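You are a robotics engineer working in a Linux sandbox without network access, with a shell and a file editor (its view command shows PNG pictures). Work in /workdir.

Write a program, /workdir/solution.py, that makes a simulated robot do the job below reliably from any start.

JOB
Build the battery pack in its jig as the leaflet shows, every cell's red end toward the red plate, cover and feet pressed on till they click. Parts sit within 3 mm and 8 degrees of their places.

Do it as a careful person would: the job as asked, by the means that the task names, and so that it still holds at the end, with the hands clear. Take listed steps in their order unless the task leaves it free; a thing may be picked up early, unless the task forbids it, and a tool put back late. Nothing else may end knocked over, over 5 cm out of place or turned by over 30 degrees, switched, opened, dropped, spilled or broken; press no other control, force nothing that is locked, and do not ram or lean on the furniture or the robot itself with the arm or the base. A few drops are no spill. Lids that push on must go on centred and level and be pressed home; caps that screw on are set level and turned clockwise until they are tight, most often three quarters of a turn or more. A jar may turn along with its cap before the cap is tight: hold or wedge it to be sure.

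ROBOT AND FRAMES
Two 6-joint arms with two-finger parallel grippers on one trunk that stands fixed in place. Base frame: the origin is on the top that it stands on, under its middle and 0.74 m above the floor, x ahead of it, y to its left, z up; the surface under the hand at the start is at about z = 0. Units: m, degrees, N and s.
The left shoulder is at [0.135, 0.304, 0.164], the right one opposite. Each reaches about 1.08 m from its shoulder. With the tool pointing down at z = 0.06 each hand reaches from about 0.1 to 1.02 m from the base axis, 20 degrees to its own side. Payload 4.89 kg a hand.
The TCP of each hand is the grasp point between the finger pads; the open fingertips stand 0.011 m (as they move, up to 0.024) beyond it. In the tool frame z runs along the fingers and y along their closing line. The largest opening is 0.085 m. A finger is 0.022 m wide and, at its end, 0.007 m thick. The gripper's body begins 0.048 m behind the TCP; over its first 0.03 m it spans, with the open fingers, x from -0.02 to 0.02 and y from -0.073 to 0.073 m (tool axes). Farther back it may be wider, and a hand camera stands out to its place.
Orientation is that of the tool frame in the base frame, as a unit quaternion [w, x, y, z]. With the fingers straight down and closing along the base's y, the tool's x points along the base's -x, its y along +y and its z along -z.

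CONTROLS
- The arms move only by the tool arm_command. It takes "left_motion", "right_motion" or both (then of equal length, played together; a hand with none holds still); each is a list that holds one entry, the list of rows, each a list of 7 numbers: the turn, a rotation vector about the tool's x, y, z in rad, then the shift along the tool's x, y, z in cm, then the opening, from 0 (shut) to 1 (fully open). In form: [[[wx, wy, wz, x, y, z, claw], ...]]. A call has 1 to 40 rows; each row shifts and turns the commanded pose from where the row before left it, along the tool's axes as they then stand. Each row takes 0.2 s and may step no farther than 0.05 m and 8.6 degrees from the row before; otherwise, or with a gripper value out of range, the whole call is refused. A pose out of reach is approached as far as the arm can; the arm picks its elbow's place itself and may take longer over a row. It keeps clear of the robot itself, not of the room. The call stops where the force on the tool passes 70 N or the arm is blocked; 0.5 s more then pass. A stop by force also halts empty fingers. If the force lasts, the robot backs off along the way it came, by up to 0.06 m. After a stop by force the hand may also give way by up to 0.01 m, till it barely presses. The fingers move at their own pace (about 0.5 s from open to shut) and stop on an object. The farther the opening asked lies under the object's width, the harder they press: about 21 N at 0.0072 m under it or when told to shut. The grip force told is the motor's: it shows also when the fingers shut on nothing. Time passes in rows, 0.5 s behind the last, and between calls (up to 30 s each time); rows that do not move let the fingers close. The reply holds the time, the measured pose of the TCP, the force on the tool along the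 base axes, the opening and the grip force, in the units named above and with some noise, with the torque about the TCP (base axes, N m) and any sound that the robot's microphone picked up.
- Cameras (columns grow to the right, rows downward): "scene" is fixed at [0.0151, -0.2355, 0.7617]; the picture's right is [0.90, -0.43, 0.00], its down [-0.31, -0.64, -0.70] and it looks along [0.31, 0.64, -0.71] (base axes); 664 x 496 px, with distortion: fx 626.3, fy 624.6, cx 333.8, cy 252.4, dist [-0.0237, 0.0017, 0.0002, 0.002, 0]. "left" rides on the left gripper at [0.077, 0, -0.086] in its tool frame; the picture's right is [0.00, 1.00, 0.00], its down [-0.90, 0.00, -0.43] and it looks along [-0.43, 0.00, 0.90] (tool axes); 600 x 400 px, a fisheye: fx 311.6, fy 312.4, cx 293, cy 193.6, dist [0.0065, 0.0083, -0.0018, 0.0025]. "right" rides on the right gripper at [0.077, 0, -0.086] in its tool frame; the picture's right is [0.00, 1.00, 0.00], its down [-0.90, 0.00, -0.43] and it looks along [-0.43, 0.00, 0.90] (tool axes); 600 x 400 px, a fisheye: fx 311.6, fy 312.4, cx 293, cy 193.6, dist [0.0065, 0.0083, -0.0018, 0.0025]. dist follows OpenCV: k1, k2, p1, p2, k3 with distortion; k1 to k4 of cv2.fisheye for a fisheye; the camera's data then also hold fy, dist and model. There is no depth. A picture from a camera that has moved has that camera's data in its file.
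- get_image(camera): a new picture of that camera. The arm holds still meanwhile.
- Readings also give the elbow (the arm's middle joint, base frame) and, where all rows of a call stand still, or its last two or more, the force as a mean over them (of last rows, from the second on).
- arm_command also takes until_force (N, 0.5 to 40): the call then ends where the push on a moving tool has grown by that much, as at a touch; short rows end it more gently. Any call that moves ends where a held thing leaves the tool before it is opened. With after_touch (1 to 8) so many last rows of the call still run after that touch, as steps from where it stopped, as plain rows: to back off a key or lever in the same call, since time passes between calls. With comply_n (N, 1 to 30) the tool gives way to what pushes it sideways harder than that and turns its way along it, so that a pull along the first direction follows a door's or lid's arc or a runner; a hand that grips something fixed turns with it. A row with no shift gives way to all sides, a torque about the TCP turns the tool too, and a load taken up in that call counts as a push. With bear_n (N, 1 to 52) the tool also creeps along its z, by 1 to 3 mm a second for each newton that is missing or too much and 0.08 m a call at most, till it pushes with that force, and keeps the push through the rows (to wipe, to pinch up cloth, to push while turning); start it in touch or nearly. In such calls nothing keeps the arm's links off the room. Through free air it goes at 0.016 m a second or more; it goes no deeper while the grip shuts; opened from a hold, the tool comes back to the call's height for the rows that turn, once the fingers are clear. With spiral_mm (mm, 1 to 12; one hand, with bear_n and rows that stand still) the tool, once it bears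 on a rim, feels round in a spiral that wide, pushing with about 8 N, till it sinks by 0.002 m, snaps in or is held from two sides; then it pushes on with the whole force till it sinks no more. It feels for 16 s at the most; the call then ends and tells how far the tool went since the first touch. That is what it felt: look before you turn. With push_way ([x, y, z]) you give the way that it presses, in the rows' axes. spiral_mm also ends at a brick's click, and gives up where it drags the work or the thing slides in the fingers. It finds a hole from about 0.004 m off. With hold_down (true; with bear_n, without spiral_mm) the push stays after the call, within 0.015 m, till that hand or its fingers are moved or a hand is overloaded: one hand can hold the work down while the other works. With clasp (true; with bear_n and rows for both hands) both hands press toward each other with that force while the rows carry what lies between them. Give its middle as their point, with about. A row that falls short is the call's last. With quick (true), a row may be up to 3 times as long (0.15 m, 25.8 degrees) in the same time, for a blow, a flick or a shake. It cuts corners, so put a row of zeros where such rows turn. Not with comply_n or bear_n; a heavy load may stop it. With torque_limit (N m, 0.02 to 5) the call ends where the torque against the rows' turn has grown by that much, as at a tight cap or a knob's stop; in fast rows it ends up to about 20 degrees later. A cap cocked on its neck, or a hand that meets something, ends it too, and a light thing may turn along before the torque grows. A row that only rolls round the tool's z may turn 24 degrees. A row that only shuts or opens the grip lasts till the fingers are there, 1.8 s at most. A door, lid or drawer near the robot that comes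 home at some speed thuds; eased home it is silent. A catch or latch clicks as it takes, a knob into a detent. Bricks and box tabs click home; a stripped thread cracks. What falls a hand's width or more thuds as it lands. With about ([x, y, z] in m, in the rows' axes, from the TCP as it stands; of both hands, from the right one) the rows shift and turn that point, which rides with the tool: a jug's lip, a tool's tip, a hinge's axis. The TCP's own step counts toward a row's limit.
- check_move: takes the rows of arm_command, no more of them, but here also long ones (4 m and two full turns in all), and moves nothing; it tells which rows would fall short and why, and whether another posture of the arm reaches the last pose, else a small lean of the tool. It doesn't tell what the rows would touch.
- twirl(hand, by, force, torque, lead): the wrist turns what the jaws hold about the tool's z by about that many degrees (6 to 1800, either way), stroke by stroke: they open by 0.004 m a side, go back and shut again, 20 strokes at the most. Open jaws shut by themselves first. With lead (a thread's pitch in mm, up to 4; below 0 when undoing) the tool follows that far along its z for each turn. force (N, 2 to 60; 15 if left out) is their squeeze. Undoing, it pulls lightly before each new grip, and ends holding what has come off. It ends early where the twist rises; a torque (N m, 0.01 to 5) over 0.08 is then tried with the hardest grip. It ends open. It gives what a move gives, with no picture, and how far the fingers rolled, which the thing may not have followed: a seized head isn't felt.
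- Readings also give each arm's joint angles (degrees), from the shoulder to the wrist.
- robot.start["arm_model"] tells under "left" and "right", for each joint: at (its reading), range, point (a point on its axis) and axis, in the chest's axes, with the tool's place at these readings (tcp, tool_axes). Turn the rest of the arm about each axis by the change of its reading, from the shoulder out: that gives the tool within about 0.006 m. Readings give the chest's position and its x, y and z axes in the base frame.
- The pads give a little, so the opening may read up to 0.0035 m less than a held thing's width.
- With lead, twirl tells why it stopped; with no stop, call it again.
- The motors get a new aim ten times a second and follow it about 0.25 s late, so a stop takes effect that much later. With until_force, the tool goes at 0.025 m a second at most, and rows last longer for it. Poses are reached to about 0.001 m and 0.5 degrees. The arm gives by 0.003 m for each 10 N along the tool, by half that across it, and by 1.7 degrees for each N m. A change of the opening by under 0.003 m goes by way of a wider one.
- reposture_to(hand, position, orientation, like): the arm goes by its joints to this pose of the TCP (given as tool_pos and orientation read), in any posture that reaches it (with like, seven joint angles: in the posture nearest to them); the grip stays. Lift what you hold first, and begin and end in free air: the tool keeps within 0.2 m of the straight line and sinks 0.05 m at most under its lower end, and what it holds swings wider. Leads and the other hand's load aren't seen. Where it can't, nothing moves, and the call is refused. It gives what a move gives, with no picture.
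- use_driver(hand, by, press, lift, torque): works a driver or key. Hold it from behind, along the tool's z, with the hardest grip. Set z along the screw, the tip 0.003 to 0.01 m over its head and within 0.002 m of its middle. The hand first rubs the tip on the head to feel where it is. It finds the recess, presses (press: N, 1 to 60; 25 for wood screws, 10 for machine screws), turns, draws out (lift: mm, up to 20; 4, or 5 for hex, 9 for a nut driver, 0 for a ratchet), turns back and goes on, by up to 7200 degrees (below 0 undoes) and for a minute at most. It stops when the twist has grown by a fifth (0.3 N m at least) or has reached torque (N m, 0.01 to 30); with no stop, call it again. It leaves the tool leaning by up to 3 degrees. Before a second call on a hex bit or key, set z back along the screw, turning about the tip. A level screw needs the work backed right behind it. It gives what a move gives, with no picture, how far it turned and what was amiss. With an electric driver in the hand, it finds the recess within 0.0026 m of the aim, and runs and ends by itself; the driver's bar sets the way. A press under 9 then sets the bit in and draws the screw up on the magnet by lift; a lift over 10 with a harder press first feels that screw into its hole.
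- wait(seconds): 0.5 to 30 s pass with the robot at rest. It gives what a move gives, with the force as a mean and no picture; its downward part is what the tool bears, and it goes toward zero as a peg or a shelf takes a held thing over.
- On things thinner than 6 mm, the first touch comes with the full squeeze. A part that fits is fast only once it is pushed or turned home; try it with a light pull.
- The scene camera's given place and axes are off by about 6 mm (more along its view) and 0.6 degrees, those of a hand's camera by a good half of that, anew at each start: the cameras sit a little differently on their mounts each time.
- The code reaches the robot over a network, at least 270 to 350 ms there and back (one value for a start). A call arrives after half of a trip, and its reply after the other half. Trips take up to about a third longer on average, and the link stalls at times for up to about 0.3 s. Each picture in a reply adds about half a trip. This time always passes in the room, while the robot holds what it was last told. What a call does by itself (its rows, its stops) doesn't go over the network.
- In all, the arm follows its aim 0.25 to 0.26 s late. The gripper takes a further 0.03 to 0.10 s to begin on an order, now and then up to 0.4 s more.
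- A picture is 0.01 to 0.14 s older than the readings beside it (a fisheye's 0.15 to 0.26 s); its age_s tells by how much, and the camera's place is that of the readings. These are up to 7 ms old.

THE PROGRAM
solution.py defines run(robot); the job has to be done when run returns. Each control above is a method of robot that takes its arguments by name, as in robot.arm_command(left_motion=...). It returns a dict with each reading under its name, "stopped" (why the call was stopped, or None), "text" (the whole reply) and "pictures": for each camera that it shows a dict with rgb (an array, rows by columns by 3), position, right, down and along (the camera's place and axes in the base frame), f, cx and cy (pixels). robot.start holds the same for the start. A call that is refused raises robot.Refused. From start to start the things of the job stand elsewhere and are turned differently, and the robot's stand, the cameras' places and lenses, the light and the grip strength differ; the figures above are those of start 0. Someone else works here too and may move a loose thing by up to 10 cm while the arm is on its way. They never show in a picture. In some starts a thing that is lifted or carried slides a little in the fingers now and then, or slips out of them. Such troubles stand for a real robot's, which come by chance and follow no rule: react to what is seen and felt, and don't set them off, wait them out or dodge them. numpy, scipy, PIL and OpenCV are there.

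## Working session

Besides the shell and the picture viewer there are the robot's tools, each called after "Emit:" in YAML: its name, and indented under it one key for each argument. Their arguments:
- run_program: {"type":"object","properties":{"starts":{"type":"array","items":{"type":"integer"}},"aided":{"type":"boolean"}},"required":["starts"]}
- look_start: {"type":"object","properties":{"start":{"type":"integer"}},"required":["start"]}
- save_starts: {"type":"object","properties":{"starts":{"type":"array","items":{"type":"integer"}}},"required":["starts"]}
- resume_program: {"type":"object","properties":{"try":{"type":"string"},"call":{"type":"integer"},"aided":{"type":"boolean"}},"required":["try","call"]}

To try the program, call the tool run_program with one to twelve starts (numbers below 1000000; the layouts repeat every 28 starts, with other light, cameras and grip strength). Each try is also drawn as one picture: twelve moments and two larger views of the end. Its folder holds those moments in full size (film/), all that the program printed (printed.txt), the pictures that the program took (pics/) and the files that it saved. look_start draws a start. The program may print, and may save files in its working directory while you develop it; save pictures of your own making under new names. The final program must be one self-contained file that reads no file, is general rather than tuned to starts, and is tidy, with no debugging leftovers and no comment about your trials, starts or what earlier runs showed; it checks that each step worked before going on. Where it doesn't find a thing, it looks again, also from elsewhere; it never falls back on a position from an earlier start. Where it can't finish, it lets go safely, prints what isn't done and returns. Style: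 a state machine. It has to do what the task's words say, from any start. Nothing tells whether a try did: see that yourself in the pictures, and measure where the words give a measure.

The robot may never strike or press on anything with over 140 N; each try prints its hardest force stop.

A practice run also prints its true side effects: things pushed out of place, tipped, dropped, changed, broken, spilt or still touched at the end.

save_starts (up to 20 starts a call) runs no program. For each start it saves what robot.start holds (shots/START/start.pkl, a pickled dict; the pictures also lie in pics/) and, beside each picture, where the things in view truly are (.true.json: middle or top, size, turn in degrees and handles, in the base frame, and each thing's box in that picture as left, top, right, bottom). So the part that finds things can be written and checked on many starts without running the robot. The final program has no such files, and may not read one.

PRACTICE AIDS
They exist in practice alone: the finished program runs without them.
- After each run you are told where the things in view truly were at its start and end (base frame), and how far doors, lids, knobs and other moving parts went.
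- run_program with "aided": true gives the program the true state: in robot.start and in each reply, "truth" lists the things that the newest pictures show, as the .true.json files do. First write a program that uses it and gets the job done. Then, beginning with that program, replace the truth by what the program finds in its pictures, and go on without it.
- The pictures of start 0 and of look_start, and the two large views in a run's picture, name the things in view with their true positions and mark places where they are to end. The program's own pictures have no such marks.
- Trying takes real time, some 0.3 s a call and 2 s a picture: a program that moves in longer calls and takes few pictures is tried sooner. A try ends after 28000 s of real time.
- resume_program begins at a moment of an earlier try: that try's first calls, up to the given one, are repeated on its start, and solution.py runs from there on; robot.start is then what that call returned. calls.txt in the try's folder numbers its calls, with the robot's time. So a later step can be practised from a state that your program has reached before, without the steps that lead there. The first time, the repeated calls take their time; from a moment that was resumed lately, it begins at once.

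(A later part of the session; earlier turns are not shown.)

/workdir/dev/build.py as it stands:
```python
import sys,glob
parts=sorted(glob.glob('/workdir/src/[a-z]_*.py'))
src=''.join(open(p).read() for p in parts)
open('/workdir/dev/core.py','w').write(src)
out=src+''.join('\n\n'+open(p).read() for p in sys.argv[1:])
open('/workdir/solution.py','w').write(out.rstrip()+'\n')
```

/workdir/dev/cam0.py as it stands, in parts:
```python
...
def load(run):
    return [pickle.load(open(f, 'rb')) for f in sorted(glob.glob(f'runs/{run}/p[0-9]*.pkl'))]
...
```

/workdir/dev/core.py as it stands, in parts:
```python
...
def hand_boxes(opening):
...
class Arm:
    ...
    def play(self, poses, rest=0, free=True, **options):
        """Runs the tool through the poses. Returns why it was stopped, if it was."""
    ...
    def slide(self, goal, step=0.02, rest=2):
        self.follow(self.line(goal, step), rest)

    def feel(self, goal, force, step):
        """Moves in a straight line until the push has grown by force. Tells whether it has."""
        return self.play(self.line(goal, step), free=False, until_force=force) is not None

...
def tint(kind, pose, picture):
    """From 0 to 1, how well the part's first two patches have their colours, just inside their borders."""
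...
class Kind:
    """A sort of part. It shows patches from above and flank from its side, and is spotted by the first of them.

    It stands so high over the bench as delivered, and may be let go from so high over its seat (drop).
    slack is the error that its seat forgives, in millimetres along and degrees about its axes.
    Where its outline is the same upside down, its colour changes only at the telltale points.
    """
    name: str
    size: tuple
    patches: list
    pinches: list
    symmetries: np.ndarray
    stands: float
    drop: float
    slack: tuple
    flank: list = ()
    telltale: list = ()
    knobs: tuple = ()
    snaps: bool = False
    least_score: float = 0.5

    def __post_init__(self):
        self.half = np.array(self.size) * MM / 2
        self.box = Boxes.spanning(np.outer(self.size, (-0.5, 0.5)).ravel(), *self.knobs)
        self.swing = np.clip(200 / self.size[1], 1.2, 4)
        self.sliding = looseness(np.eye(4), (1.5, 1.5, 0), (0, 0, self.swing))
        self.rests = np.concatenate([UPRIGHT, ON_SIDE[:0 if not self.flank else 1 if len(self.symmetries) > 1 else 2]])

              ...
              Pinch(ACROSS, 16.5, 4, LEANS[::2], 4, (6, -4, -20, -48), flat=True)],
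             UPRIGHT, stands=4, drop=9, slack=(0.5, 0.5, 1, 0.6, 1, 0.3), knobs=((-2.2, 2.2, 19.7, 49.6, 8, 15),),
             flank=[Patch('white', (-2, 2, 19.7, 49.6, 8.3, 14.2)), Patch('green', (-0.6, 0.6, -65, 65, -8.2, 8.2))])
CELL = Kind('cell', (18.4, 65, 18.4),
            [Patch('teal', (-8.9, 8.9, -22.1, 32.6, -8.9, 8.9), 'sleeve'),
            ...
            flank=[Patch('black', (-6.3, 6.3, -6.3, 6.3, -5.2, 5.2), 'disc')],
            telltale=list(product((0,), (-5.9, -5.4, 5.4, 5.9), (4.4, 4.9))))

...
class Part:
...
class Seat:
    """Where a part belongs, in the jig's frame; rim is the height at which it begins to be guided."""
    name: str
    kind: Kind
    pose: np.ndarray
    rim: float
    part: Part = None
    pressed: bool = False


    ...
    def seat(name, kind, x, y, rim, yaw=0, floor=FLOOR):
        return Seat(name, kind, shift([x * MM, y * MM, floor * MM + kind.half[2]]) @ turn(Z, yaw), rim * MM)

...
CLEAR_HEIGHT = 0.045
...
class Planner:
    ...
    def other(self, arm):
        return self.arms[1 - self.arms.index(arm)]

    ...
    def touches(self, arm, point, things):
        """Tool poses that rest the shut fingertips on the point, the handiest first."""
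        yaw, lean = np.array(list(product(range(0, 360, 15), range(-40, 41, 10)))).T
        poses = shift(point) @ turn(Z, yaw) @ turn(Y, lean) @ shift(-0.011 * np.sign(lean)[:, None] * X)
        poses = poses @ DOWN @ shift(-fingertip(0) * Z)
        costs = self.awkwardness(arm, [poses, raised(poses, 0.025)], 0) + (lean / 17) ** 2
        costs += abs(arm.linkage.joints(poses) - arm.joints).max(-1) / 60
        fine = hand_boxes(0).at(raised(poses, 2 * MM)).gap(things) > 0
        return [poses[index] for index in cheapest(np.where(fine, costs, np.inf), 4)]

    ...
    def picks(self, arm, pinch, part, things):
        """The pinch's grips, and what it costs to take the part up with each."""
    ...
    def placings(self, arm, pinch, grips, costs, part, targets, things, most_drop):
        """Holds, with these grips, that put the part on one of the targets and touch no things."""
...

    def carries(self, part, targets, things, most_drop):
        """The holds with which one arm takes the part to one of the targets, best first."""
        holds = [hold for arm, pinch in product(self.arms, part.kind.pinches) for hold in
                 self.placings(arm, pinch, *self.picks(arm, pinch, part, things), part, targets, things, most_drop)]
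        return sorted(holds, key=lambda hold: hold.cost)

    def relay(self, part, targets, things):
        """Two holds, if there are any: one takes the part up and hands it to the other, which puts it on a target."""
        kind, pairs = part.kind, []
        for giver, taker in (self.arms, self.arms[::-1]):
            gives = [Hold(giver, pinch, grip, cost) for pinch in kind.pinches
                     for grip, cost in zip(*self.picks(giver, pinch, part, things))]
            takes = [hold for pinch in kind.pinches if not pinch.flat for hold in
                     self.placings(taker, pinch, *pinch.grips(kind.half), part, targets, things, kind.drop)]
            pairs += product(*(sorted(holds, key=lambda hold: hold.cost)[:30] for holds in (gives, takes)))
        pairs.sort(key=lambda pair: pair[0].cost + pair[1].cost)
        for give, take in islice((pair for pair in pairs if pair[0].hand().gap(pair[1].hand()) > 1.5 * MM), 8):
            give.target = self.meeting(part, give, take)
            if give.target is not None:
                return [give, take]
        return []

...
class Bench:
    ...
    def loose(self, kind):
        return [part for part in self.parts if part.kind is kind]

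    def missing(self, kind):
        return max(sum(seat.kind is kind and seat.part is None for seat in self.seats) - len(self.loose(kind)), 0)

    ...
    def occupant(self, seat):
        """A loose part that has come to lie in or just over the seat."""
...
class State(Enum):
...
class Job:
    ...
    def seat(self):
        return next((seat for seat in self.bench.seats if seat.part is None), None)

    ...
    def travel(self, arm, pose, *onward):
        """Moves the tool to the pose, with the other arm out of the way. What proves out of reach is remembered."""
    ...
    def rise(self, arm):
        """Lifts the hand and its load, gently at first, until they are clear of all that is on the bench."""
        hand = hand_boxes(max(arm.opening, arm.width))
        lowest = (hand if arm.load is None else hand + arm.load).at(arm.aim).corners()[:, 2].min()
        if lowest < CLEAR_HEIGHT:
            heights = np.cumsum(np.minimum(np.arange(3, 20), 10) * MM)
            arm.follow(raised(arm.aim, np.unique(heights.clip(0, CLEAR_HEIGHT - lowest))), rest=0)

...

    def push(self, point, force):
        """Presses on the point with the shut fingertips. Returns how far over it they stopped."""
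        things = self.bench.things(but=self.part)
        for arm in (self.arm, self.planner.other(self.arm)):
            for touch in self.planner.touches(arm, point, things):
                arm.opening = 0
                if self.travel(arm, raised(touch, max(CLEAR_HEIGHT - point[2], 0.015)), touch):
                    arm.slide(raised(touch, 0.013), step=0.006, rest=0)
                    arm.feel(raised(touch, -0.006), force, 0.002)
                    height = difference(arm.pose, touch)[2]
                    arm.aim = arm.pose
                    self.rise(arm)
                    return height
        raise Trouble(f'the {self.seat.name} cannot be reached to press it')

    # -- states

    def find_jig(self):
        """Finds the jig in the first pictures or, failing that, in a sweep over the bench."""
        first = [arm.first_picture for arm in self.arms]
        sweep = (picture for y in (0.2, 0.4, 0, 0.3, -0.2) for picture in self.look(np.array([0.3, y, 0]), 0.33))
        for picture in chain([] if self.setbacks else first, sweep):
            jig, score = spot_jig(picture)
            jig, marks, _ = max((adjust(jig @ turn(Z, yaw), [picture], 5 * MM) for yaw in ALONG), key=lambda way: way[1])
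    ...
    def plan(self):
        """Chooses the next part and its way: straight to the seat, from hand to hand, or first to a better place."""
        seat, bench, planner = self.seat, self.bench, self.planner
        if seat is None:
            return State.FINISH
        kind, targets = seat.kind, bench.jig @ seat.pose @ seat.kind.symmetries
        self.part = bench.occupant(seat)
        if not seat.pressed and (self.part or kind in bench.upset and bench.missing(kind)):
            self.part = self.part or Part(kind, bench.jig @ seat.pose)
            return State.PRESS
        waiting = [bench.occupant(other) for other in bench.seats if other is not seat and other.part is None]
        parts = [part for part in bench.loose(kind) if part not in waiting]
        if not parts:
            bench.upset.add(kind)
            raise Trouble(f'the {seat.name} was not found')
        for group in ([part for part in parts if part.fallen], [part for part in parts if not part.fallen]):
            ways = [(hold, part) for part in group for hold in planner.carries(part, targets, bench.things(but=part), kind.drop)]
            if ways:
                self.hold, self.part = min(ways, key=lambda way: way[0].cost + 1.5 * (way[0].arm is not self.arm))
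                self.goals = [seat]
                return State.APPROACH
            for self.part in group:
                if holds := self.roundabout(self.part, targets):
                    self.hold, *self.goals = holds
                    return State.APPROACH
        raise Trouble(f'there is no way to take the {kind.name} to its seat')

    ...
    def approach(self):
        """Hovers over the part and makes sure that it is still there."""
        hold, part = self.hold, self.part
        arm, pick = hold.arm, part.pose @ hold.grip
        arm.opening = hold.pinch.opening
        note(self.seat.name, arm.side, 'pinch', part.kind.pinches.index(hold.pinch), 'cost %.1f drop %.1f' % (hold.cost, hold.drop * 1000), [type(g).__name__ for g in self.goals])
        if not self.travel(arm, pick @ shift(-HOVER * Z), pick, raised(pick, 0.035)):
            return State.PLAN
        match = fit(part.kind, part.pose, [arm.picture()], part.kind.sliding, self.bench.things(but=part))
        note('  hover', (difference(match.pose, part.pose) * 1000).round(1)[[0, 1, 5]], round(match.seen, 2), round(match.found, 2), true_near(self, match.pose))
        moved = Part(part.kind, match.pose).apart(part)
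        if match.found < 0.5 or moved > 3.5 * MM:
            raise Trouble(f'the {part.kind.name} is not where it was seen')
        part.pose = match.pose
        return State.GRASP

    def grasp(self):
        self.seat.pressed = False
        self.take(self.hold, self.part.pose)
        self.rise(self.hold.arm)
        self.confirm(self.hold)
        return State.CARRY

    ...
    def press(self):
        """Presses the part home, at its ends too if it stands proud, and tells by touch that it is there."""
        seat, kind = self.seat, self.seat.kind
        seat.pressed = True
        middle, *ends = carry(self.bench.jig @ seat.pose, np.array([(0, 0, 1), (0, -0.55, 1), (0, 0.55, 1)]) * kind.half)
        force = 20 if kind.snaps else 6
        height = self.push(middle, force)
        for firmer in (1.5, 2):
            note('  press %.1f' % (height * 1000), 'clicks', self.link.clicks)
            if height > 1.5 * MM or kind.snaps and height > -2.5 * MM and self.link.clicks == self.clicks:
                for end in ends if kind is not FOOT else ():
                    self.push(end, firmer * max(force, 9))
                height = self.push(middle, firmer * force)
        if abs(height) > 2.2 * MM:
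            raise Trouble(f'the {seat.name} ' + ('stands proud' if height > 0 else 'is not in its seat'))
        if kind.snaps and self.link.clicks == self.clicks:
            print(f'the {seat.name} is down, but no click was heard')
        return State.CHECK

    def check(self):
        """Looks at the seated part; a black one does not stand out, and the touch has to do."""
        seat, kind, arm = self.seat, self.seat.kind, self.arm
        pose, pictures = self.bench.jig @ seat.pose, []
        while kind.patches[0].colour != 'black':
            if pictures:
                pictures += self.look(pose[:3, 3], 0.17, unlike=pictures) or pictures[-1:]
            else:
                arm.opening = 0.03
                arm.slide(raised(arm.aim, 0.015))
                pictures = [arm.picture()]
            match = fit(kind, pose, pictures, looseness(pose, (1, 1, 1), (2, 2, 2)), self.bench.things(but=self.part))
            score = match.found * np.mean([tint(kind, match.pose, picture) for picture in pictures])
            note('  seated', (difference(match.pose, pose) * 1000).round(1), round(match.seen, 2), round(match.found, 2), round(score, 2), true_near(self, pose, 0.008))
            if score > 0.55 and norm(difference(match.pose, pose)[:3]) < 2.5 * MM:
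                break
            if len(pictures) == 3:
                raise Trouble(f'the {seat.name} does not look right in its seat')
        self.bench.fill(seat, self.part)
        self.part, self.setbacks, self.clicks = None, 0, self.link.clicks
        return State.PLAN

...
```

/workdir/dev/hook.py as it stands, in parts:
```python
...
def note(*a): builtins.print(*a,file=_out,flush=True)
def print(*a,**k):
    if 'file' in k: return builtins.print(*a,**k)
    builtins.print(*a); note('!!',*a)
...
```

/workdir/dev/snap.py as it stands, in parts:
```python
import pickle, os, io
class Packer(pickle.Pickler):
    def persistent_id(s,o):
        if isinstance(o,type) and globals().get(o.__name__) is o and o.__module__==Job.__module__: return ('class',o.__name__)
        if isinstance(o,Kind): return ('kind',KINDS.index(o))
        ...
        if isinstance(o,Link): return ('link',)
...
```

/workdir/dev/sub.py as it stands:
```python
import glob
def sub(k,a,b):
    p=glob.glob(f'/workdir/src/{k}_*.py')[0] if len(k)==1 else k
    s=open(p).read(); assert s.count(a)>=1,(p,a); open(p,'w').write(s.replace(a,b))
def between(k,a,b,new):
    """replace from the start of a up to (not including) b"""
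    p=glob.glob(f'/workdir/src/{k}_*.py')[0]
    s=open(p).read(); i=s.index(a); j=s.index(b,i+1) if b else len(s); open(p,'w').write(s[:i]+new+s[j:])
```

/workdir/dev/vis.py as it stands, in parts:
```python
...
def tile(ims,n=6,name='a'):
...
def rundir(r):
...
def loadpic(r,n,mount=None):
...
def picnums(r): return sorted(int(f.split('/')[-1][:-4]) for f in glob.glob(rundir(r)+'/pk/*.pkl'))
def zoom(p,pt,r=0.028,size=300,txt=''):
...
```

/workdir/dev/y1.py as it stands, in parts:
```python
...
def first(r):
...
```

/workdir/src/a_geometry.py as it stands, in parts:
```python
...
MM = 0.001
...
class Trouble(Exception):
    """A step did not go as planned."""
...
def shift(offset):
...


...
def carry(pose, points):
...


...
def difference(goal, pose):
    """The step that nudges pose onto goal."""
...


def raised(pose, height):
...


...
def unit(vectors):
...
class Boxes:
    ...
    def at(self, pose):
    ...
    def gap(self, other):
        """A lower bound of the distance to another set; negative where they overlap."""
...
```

View /workdir/runs/022_start1/film.png

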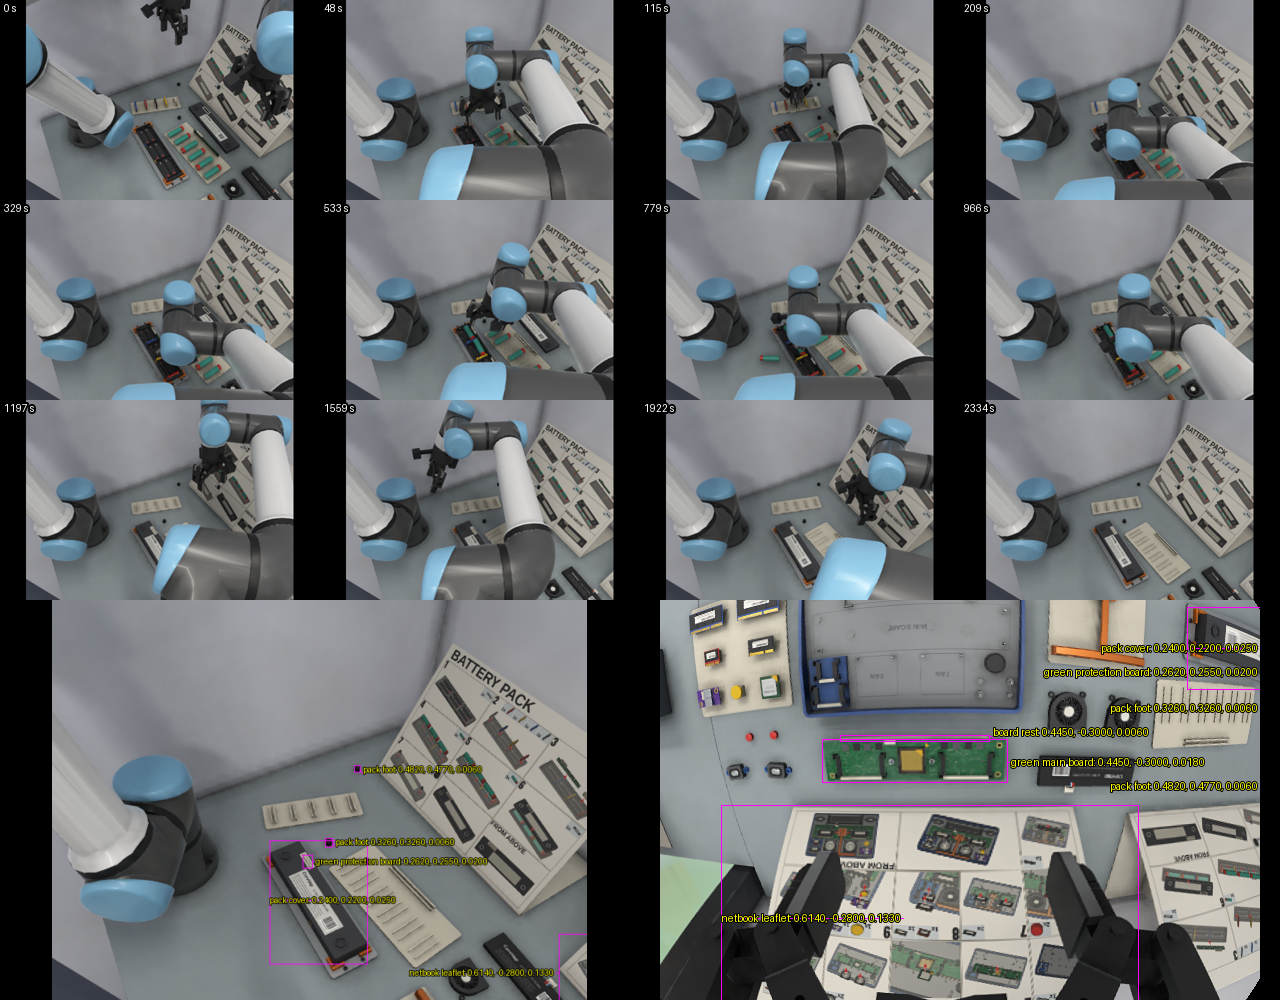

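```bash
cd /workdir && sed -n '303,352p' runs/022_start1/log.txt | grep -v check_move | cut -c1-200; grep -h "press \[" runs/01[56]_*/printed.txt | grep -v "press \[ *-\?[0-9.]*\]" | head -40
```

```text
== 246 INSERT back cell 2 cpu 50
247 get_image {'camera': 'right'} 
248 arm_command {'right_motion': 4} t 437.9 pos [0.2478, 0.2204, 0.0587] F [0.2, -0.7, -0.8] w 0.0648 30.6 None []
249 arm_command {'right_motion': 1} t 438.9 pos [0.2478, 0.2204, 0.0585] F [0.8, 0.1, -0.3] w 0.0648 30.7 None []
250 arm_command {'right_motion': 13, 'until_force': 8} t 442.4 pos [0.248, 0.221, 0.0463] F [0.8, -0.7, -0.7] w 0.0648 30.7 None []
251 arm_command {'right_motion': 2} t 443.6 pos [0.248, 0.2208, 0.0454] F [0.5, 0.3, -0.1] w 0.0648 30.4 None []
252 arm_command {'right_motion': 2} t 444.9 pos [0.2481, 0.2208, 0.0454] F [-0.2, 0.3, 0.3] w 0.0648 30.4 None []
253 arm_command {'right_motion': 2} t 446.2 pos [0.2473, 0.2191, 0.0456] F [-0.8, -0.5, -0.1] w 0.0648 30.9 None []
254 arm_command {'right_motion': 2} t 447.5 pos [0.2483, 0.2204, 0.0471] F [-1.1, 0.0, 0.5] w 0.0648 31.3 None []
255 arm_command {'right_motion': 3} t 449.2 pos [0.2483, 0.2204, 0.0471] F [0.0, -0.3, 0.1] w 0.069 0.0 None []
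256 arm_command {'right_motion': 4} t 450.8 pos [0.2477, 0.2196, 0.0629] F [-0.3, -0.3, 0.4] w 0.069 0.0 None []
== 256 PRESS back cell 2 cpu 50
258 arm_command {'right_motion': 3} t 452.8 pos [0.2475, 0.2208, 0.0693] F [-0.3, -0.2, 0.4] w 0.0 23.0 None []
259 arm_command {'right_motion': 1} t 453.8 pos [0.2484, 0.2204, 0.0648] F [-0.2, -0.4, 0.3] w 0.0 23.5 None []
260 arm_command {'right_motion': 10, 'until_force': 6} t 456.4 pos [0.2477, 0.2205, 0.0546] F [-0.1, 0.5, 0.3] w 0.0 22.9 stopped in row 8 (right hand): the force on the tool changed by as much as was
261 arm_command {'right_motion': 4} t 458.1 pos [0.2478, 0.2209, 0.0696] F [-0.9, 1.0, 0.6] w 0.0 23.2 None []
263 arm_command {'right_motion': 3} t 460.1 pos [0.2475, 0.2052, 0.0696] F [0.0, -0.5, -0.6] w 0.0 23.3 None []
264 arm_command {'right_motion': 1} t 461.1 pos [0.2479, 0.2027, 0.0637] F [0.3, 0.0, 0.4] w 0.0 22.8 None []
265 arm_command {'right_motion': 10, 'until_force': 13.5} t 464.1 pos [0.2484, 0.2017, 0.0524] F [-0.4, -0.2, 1.7] w 0.0 22.9 stopped in row 10 (right hand): the force on the tool changed by as much a
266 arm_command {'right_motion': 4} t 465.8 pos [0.2485, 0.202, 0.0691] F [0.3, 0.2, -0.4] w 0.0 23.2 None []
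268 arm_command {'right_motion': 3} t 467.7 pos [0.2455, 0.2385, 0.0695] F [-0.3, -0.1, 0.1] w 0.0 23.6 None []
269 arm_command {'right_motion': 1} t 468.8 pos [0.2467, 0.2381, 0.0632] F [0.2, -0.6, 0.0] w 0.0 23.1 None []
270 arm_command {'right_motion': 10, 'until_force': 13.5} t 471.4 pos [0.2484, 0.2387, 0.0564] F [0.1, -0.1, 1.1] w 0.0 22.8 stopped in row 9 (right hand): the force on the tool changed by as much as 
271 arm_command {'right_motion': 4} t 473.0 pos [0.2479, 0.2384, 0.07] F [0.0, -0.4, -0.1] w 0.0 23.2 None []
273 arm_command {'right_motion': 3} t 474.9 pos [0.247, 0.2202, 0.07] F [0.0, -0.3, 0.1] w 0.0 23.1 None []
274 arm_command {'right_motion': 1} t 476.0 pos [0.2469, 0.2195, 0.0643] F [-0.4, -0.2, 0.6] w 0.0 22.8 None []
275 arm_command {'right_motion': 10, 'until_force': 9.0} t 478.7 pos [0.2468, 0.2211, 0.0546] F [-0.3, -0.4, 0.5] w 0.0 23.4 stopped in row 9 (right hand): the force on the tool changed by as much as 
276 arm_command {'right_motion': 4} t 480.4 pos [0.2467, 0.2207, 0.0695] F [-0.2, -0.4, -0.1] w 0.0 23.0 None []
278 arm_command {'right_motion': 3} t 482.3 pos [0.2488, 0.2021, 0.0679] F [-0.5, 0.1, -0.5] w 0.0 22.9 None []
279 arm_command {'right_motion': 1} t 483.4 pos [0.2475, 0.2029, 0.0633] F [-0.5, 0.5, 0.3] w 0.0 22.6 None []
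280 arm_command {'right_motion': 10, 'until_force': 18} t 486.7 pos [0.2481, 0.2019, 0.0523] F [0.0, -0.1, 1.0] w 0.0 23.0 stopped in row 10 (right hand): the force on the tool changed by as much as w
281 arm_command {'right_motion': 4} t 488.3 pos [0.2488, 0.2025, 0.0707] F [0.8, -0.2, 0.6] w 0.0 23.6 None []
283 arm_command {'right_motion': 3} t 490.2 pos [0.2468, 0.2377, 0.0699] F [0.8, -0.5, 0.0] w 0.0 23.4 None []
284 arm_command {'right_motion': 1} t 491.2 pos [0.2468, 0.2378, 0.0648] F [-0.1, -1.0, -0.4] w 0.0 22.2 None []
285 arm_command {'right_motion': 10, 'until_force': 18} t 494.1 pos [0.2481, 0.2379, 0.0562] F [0.1, -0.4, 0.8] w 0.0 23.2 stopped in row 10 (right hand): the force on the tool changed by as much as w
286 arm_command {'right_motion': 4} t 495.8 pos [0.2482, 0.2381, 0.0696] F [0.4, -1.0, 0.1] w 0.0 22.4 None []
288 arm_command {'right_motion': 3} t 497.8 pos [0.2471, 0.2218, 0.0694] F [0.1, -0.7, -0.2] w 0.0 22.5 None []
289 arm_command {'right_motion': 1} t 498.8 pos [0.2468, 0.2209, 0.0639] F [-0.5, -0.2, -1.9] w 0.0 23.0 None []
290 arm_command {'right_motion': 10, 'until_force': 12} t 501.5 pos [0.2482, 0.2205, 0.0543] F [0.3, -0.5, 1.2] w 0.0 22.9 stopped in row 9 (right hand): the force on the tool changed by as much as wa
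291 arm_command {'right_motion': 4} t 503.2 pos [0.2468, 0.2197, 0.0686] F [0.4, 0.6, 0.1] w 0.0 23.5 None []
== 291 RECOVER back cell 2 cpu 51
292 arm_command {'right_motion': 1} t 504.2 pos [0.2468, 0.2198, 0.0696] F [0.2, -0.5, -0.1] w 0.0 22.6 None []
== 292 SEARCH back cell 2 cpu 51
```

```bash
cd /workdir/dev && python3 - <<'EOF'
from vis import *
ns=[n for n in picnums('22_1') if 240<n<520]; print(ns)
ims=[]
for n in [n for n in ns if 290<n<325 or 500<n<520]:
    p=loadpic('22_1',n); ims.append(zoom(p,[0.247,0.22,0.02],0.05,400,str(n)))
tile(ims,4)
EOF
```

```text
[247, 295, 298, 301, 304, 314, 317, 320, 358, 361, 364, 367, 374, 411, 414, 417, 456, 459, 462, 465, 472, 505, 508, 511, 518]
```

View /workdir/view/a.png

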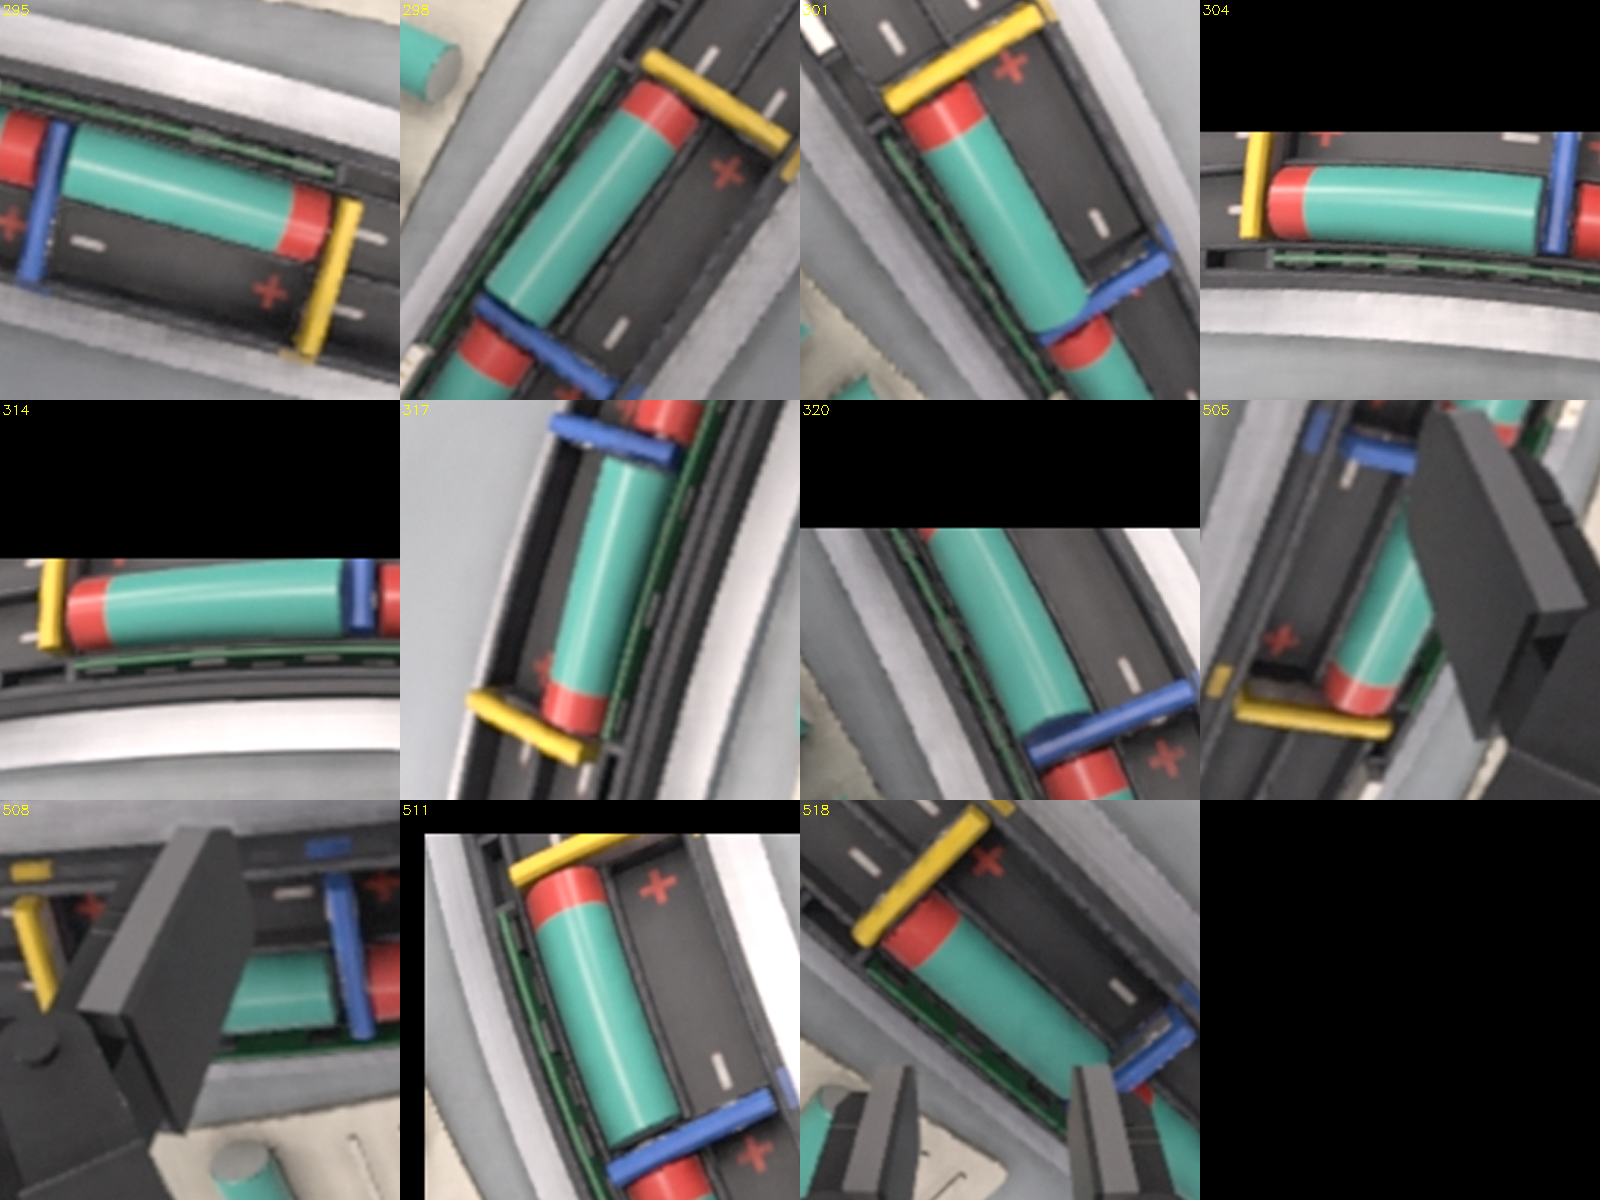

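```bash
cd /workdir && ls runs/015_start3 runs/016_start0; grep -h "press" runs/01[56]_*/out.txt 2>/dev/null | awk '{$1=$1};1' | grep -E "\[ *-?[0-9.]+ +-?[0-9]" | head -50; grep -h "press" runs/01[56]_*/out.txt | wc -l
```

```text
runs/015_start3:
calls.txt
film
film.png
log.txt
out.txt
pics
pk
printed.txt
snap
solution.py
start.pkl

runs/016_start0:
calls.txt
film
film.png
log.txt
out.txt
pics
pk
printed.txt
snap
solution.py
start.pkl
press [ 3.7 -0.5] clicks 0
press [ 3.4 -0.4] clicks 0
press [ 3.6 -0.7] clicks 0
press [ 3.4 -0.2] clicks 0
press [ 3.5 -0.3] clicks 0
press [ 3.6 -0.4] clicks 0
press [3.6 3.6 3.5 3.6] clicks 0
press [ 3.5 3.5 -0.4] clicks 0
press [ 3.5 3.4 -0.5] clicks 0
press [4.3 3.6 3.3 3.9] clicks 0
press [ 3.8 -0.1] clicks 0
press [ 3.6 -0.4] clicks 0
press [ 3.2 -0.5] clicks 0
press [ 3.4 -0.4] clicks 0
press [ 4.3 -0.2] clicks 0
press [3.2 3.5 3.3 3.4] clicks 0
press [ 3.5 3.5 -0.4] clicks 0
press [ 3.7 -0.5] clicks 0
press [ 3.5 -0.6] clicks 0
127
```

```bash
cd /workdir/dev && python3 - <<'EOF'
from vis import *
for r in ('22_0','22_1'):
  last=None
  for n in picnums(r):
    d=pickle.load(open(f'{rundir(r)}/pk/{n}.pkl','rb'))
    o=[(t['name'][:3],int(t['centre'][2]*1000),t['tilt']) for t in d['truth'] if 'contact plate' in t['name'] and abs(t['centre'][0]-0.236)<0.004 and t['centre'][1]<0.34 and t['centre'][2]<0.03]
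    if o!=last and n<620: print(r,n,o)
    last=o
ims=[zoom(loadpic('22_0',n),[0.245,0.256,0.02],0.06,400,str(n)) for n in picnums('22_0') if n>150][:12]
tile(ims,4)
EOF
grep "==" ../runs/022_start0/log.txt | sed -n '26,45p'
```

```text
22_0 5 []
22_0 85 [('bla', 18, 0)]
22_0 107 [('bla', 18, 0), ('red', 18, 0)]
22_0 136 [('bla', 18, 0), ('yel', 18, 0), ('red', 18, 0)]
22_0 160 [('bla', 18, 0), ('blu', 18, 0), ('yel', 18, 0), ('red', 18, 0)]
22_0 184 [('bla', 18, 0), ('blu', 20, 8), ('yel', 18, 0), ('red', 18, 0)]
22_1 5 []
22_1 78 [('bla', 18, 0)]
22_1 98 [('bla', 18, 0), ('red', 18, 0)]
22_1 128 [('bla', 18, 0), ('yel', 18, 0), ('red', 18, 0)]
22_1 155 [('bla', 18, 0), ('blu', 18, 0), ('yel', 18, 0), ('red', 18, 0)]
22_1 411 [('bla', 18, 0), ('blu', 18, 7), ('yel', 18, 0), ('red', 18, 0)]
== 136 APPROACH blue plate cpu 26
== 139 GRASP blue plate cpu 26
== 143 CARRY blue plate cpu 26
== 145 INSERT blue plate cpu 26
== 153 PRESS blue plate cpu 26
== 158 CHECK blue plate cpu 26
== 160 PLAN board cpu 26
== 160 APPROACH board cpu 27
== 163 GRASP board cpu 27
== 167 CARRY board cpu 27
== 169 INSERT board cpu 27
== 177 PRESS board cpu 27
== 182 CHECK board cpu 27
== 190 RECOVER board cpu 27
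== 190 SEARCH board cpu 27
== 199 PLAN board cpu 43
== 199 RECOVER board cpu 44
== 199 SEARCH board cpu 44
== 214 PLAN board cpu 95
== 214 RECOVER board cpu 95
```

View /workdir/view/a.png

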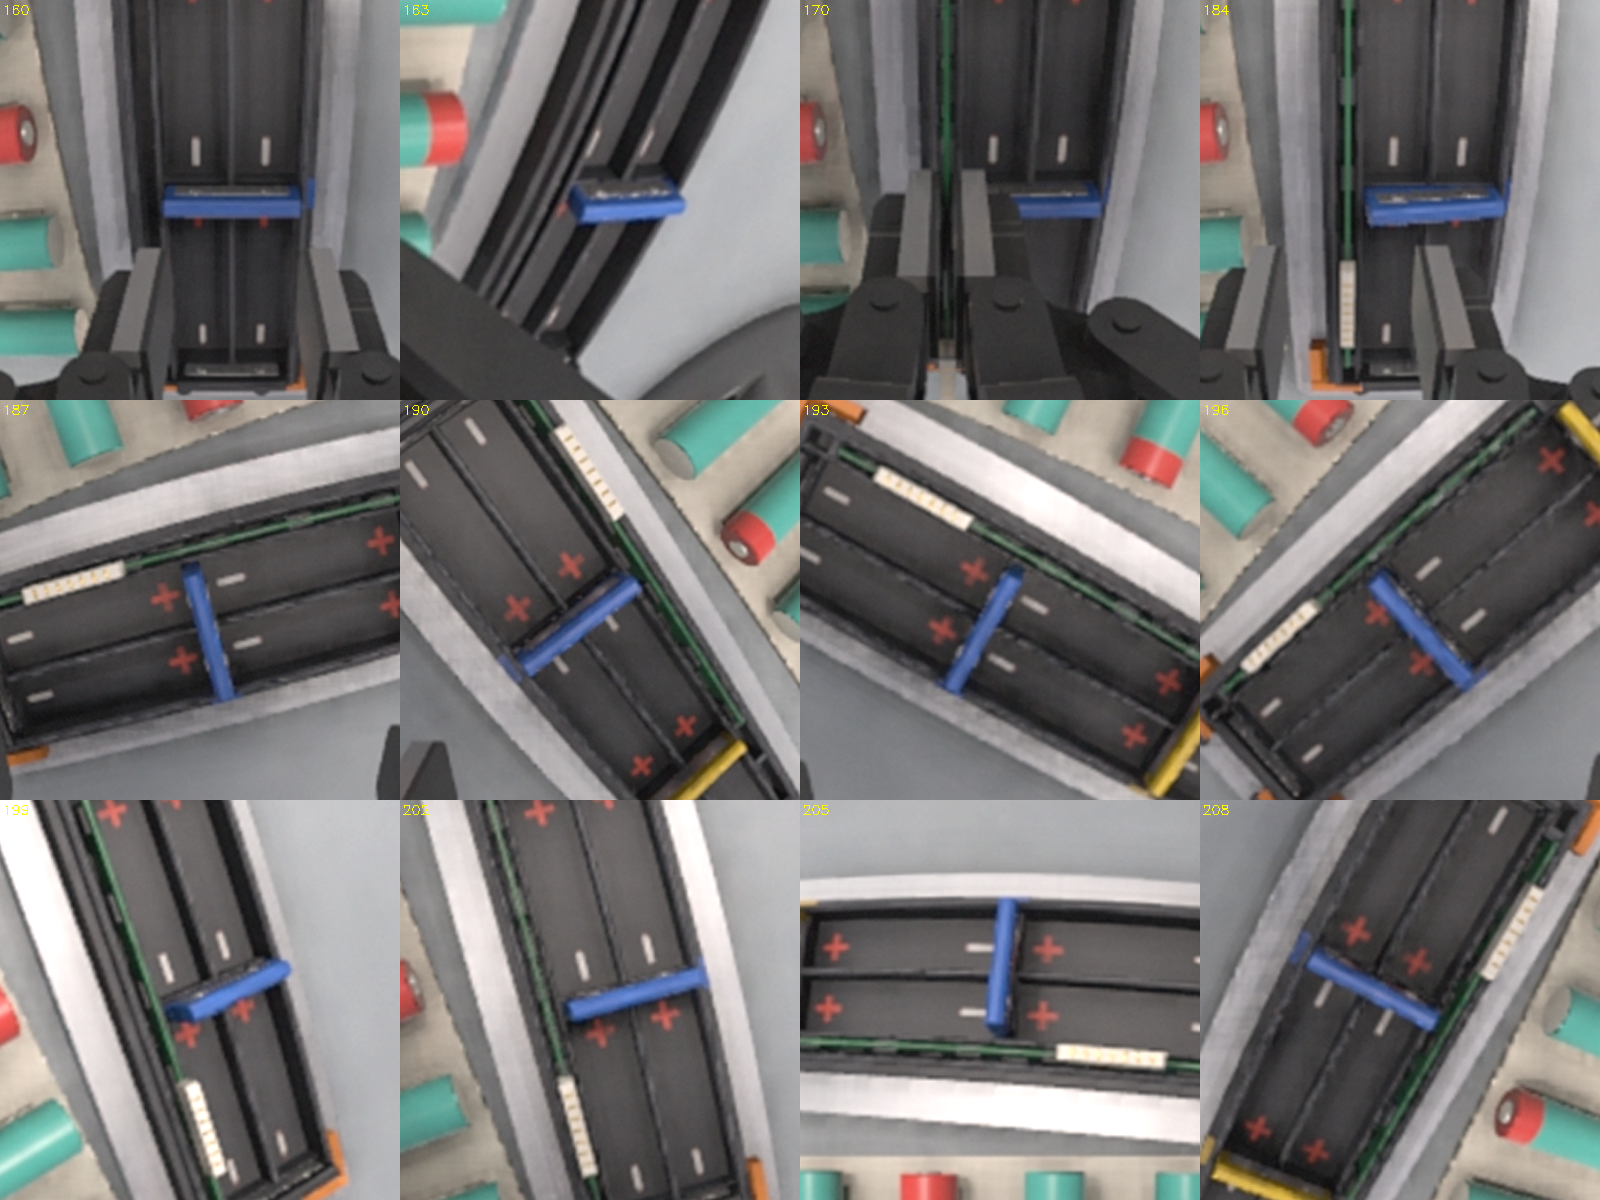

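```bash
cd /workdir/dev && python3 - <<'EOF'
from sub import *
sub('d',"""    Where its outline is the same upside down, its colour changes only at the telltale points.
""","""    Where its outline is the same upside down, its colour changes only at the telltale points.
    It is pressed at the first of its thumbs and, if need be, at the others.
""")
sub('d',"""    knobs: tuple = ()
""","""    knobs: tuple = ()
    thumbs: tuple = ((0, 0, 1), (0, -0.55, 1), (0, 0.55, 1))
""")
sub('d',"""knobs=((-2.2, 2.2, 19.7, 49.6, 8, 15),),
""","""knobs=((-2.2, 2.2, 19.7, 49.6, 8, 15),),
             thumbs=((0, -0.3, 1), (0, -0.75, 1), (0, 0.53, 1.8)),
""")
sub('d',"""            telltale=list(product((0,), (-5.9, -5.4, 5.4, 5.9), (4.4, 4.9))))""","""            telltale=list(product((0,), (-5.9, -5.4, 5.4, 5.9), (4.4, 4.9))), thumbs=((0, 0, 1),))""")
sub('e',"hand_boxes(0).at(raised(poses, 2 * MM)).gap(things) > 0","hand_boxes(0).at(poses).gap(things) > 0.7 * MM")
between('e',"    def carries(","    def relay(",'''    def carries(self, part, targets, things, most_drop):
        """The holds with which one arm takes the part to one of the targets, best first."""
        holds = []
        for pinch, arm in product(part.kind.pinches, self.arms):
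            if all(hold.cost > pinch.cost for hold in holds):
                holds += self.placings(arm, pinch, *self.picks(arm, pinch, part, things), part, targets, things, most_drop)
        return sorted(holds, key=lambda hold: hold.cost)

''')
between('g',"    def push(","    # -- states",'''    def push(self, point, force, middle=None):
        """Presses on the point with the shut fingertips. Returns how far over it they stopped.

        Given the part's middle, an end that stands high is also drawn toward it, off the rib that it has caught on.
        """
        things = self.bench.things(but=self.part)
        for arm in (self.arm, self.planner.other(self.arm)):
            for touch in self.planner.touches(arm, point, things):
                arm.opening = 0
                if self.travel(arm, raised(touch, max(CLEAR_HEIGHT - point[2], 0.015)), touch):
                    arm.slide(raised(touch, 0.013), step=0.006, rest=0)
                    arm.feel(raised(touch, -0.006), force, 0.002)
                    height = difference(arm.pose, touch)[2]
                    arm.aim = arm.pose
                    if middle is not None and height > 3 * MM:
                        drawn = np.arange(6)[:, None] * MM * unit((middle - point) * (1, 1, 0))
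                        arm.play(shift(drawn - 4 * MM * Z) @ arm.aim, free=False)
                    self.rise(arm)
                    return height
        raise Trouble(f'the {self.seat.name} cannot be reached to press it')

''')
between('g',"        middle, *ends = carry(","        if abs(height) > 2.2",'''        middle, *ends = carry(self.bench.jig @ seat.pose, kind.thumbs * kind.half)
        force = 20 if kind.snaps else 6
        height = self.push(middle, force)
        for firmer in (1.5, 2):
            note('  press %.1f' % (height * 1000), 'clicks', self.link.clicks)
            if height > 1.5 * MM or kind.snaps and height > -2.5 * MM and self.link.clicks == self.clicks:
                for end in ends:
                    h = self.push(end, firmer * force, None if kind.snaps else middle)
                    note('   end %.1f' % (h * 1000))
                height = self.push(middle, firmer * force)
''')
sub('g',"""            score = match.found * np.mean([tint(kind, match.pose, picture) for picture in pictures])
""","")
sub('g',"round(match.found, 2), round(score, 2), true_near","round(match.found, 2), true_near")
sub('g',"if score > 0.55 and norm","if match.found > 0.68 and match.seen > 0.3 and norm")
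between('g',"        self.part = bench.occupant(seat)","        for group in (",'''        occupant = bench.occupant(seat)
        if seat.presses < 2 and (occupant or kind in bench.upset and bench.missing(kind)):
            self.part = occupant or Part(kind, bench.jig @ seat.pose)
            return State.PRESS
        seat.presses = 0
        waiting = [bench.occupant(other) for other in bench.seats if other.part is None]
        parts = [occupant] if occupant else [part for part in bench.loose(kind) if part not in waiting]
        if not parts:
            bench.upset.add(kind)
            raise Trouble(f'the {seat.name} was not found')
''')
sub('g',"        self.seat.pressed = False\n","")
sub('g',"        seat.pressed = True\n","        seat.presses += 1\n")
sub('d',"    pressed: bool = False","    presses: int = 0")
EOF
cat > x.py <<'EOF'
RESUME='/workdir/runs/022_start1/snap/256_PRESS.pkl'
STOP=('PLAN','RECOVER')
EOF
cd /workdir; python3 dev/build.py dev/snap.py dev/hook.py dev/x.py; sed -n '254,258p' runs/022_start1/calls.txt | cut -c1-150
```

```text
254 447.5 s arm_command
255 449.2 s arm_command
256 450.8 s arm_command
257 451.3 s check_move
258 452.8 s arm_command
```

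Emit:
resume_program:
  try: "022_start1"
  call: 256
  aided: true

```text
start 1: the program ran to its end; ended at 485 s after 23 calls; force stops 0; side effects: none; picture: runs/023_start1/film.png
truly, at the start (base frame, m): black contact plate middle [0.337, 0.416, 0.013], turned -17.0 degrees; blue contact plate middle [0.261, 0.439, 0.013], turned -17.0 degrees; yellow contact plate middle [0.375, 0.404, 0.013], turned -17.0 degrees; red contact plate middle [0.299, 0.427, 0.013], turned -17.0 degrees; green protection board middle [0.403, 0.167, 0.016], turned -84.0 degrees; white thermal fuse middle [0.413, 0.392, 0.013], turned -107.0 degrees; teal lithium cell middle [0.334, 0.257, 0.013], turned 6.0 degrees; teal lithium cell middle [0.338, 0.219, 0.013], turned 6.0 degrees; teal lithium cell middle [0.342, 0.18, 0.013], turned -174.0 degrees; teal lithium cell middle [0.346, 0.141, 0.013], turned 6.0 degrees; teal lithium cell middle [0.351, 0.102, 0.013], turned -174.0 degrees; teal lithium cell middle [0.355, 0.063, 0.013], turned 6.0 degrees; pack cover middle [0.472, 0.22, 0.009], turned -90.0 degrees; pack foot middle [0.385, 0.314, 0.006], turned -93.0 degrees; pack foot middle [0.482, 0.477, 0.006], turned -78.0 degrees; contact rack middle [0.337, 0.416, 0.005], turned -107.0 degrees
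truly, at the end (base frame, m): black contact plate middle [0.237, 0.329, 0.018], turned -90.0 degrees; blue contact plate middle [0.237, 0.257, 0.018], turned -90.0 degrees; yellow contact plate middle [0.237, 0.183, 0.018], turned -90.0 degrees; red contact plate middle [0.237, 0.111, 0.018], turned -90.0 degrees; green protection board middle [0.262, 0.255, 0.02], turned -90.0 degrees; white thermal fuse middle [0.262, 0.153, 0.018], turned -90.0 degrees; teal lithium cell middle [0.334, 0.257, 0.013], turned 6.0 degrees; teal lithium cell middle [0.338, 0.219, 0.013], turned 6.0 degrees; teal lithium cell middle [0.247, 0.22, 0.018], turned -90.0 degrees; teal lithium cell middle [0.347, 0.141, 0.013], turned 6.0 degrees; teal lithium cell middle [0.248, 0.293, 0.018], turned -90.0 degrees; teal lithium cell middle [0.355, 0.064, 0.013], turned 6.0 degrees; pack cover middle [0.472, 0.22, 0.009], turned -90.0 degrees; pack foot middle [0.326, 0.326, 0.006], turned -111.0 degrees; pack foot middle [0.482, 0.477, 0.006], turned -78.0 degrees; lower pack shell middle [0.24, 0.22, 0.014], turned -90.0 degrees
```

```bash
cd /workdir && cat runs/023_start1/out.txt && grep -v check_move runs/023_start1/log.txt | cut -c1-170
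```

```text
  press 3.7 clicks 0
   end 1.4
   end 5.6
  press -0.5 clicks 0
  seated [ -0.2  -0.2  -0.9 -17.4  -0.3   1.3] 0.69 0.94 [('teal lit', [-1, 0, 0], 16, -90.0)]
== 256 PRESS back cell 2 cpu 1
258 arm_command {'right_motion': 3} t 452.8 pos [0.2476, 0.2209, 0.0695] F [-0.2, -0.5, 0.3] w 0.0001 23.0 None []
259 arm_command {'right_motion': 1} t 453.8 pos [0.2485, 0.2203, 0.0647] F [-1.3, -0.1, -0.4] w 0.0001 23.2 None []
260 arm_command {'right_motion': 10, 'until_force': 6} t 456.4 pos [0.2478, 0.2208, 0.0547] F [0.4, -0.4, 0.8] w 0.0001 23.9 stopped in row 8 (right hand): the force on t
261 arm_command {'right_motion': 4} t 458.1 pos [0.2479, 0.2206, 0.0694] F [-0.7, -0.1, 0.5] w 0.0001 23.1 None []
263 arm_command {'right_motion': 3} t 460.1 pos [0.2474, 0.2047, 0.0698] F [-0.6, 0.3, -0.9] w 0.0001 23.8 None []
264 arm_command {'right_motion': 1} t 461.2 pos [0.2479, 0.2033, 0.0639] F [-0.3, 0.2, -0.1] w 0.0001 22.9 None []
265 arm_command {'right_motion': 10, 'until_force': 9.0} t 463.9 pos [0.2487, 0.2018, 0.0524] F [-0.8, 0.0, 2.7] w 0.0001 23.4 stopped in row 10 (right hand): the force o
266 arm_command {'right_motion': 4} t 465.6 pos [0.2482, 0.2021, 0.0692] F [-0.4, -0.4, -0.8] w 0.0001 23.9 None []
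268 arm_command {'right_motion': 3} t 467.5 pos [0.2452, 0.2383, 0.0689] F [-0.6, -0.5, -0.5] w 0.0001 23.1 None []
269 arm_command {'right_motion': 1} t 468.5 pos [0.2468, 0.2386, 0.0636] F [-0.5, -0.1, -0.1] w 0.0001 23.0 None []
270 arm_command {'right_motion': 10, 'until_force': 9.0} t 471.0 pos [0.2481, 0.2384, 0.0566] F [0.0, 1.0, 1.0] w 0.0001 22.4 stopped in row 8 (right hand): the force on 
271 arm_command {'right_motion': 6} t 473.1 pos [0.2468, 0.2334, 0.0525] F [-0.6, 0.0, -0.6] w 0.0001 23.9 None []
272 arm_command {'right_motion': 4} t 474.8 pos [0.2469, 0.2336, 0.0697] F [0.0, 0.0, -0.2] w 0.0001 22.8 None []
274 arm_command {'right_motion': 3} t 476.7 pos [0.2469, 0.2199, 0.069] F [0.4, 0.3, 0.0] w 0.0001 23.1 None []
275 arm_command {'right_motion': 1} t 477.8 pos [0.2469, 0.2201, 0.0649] F [0.4, -0.6, 0.9] w 0.0001 23.0 None []
276 arm_command {'right_motion': 10, 'until_force': 9.0} t 480.9 pos [0.2473, 0.2211, 0.0505] F [0.9, -0.2, 1.4] w 0.0001 21.3 stopped in row 10 (right hand): the force o
277 arm_command {'right_motion': 5} t 482.8 pos [0.2464, 0.2206, 0.0684] F [0.4, 0.4, 0.9] w 0.0001 23.3 None []
== 277 CHECK back cell 2 cpu 2
278 arm_command {'right_motion': 3} t 484.2 pos [0.2473, 0.2218, 0.0836] F [0.2, 0.3, 0.2] w 0.0299 0.0 None []
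279 get_image {'camera': 'right'} 
== 279 PLAN back cell 3 cpu 2
```

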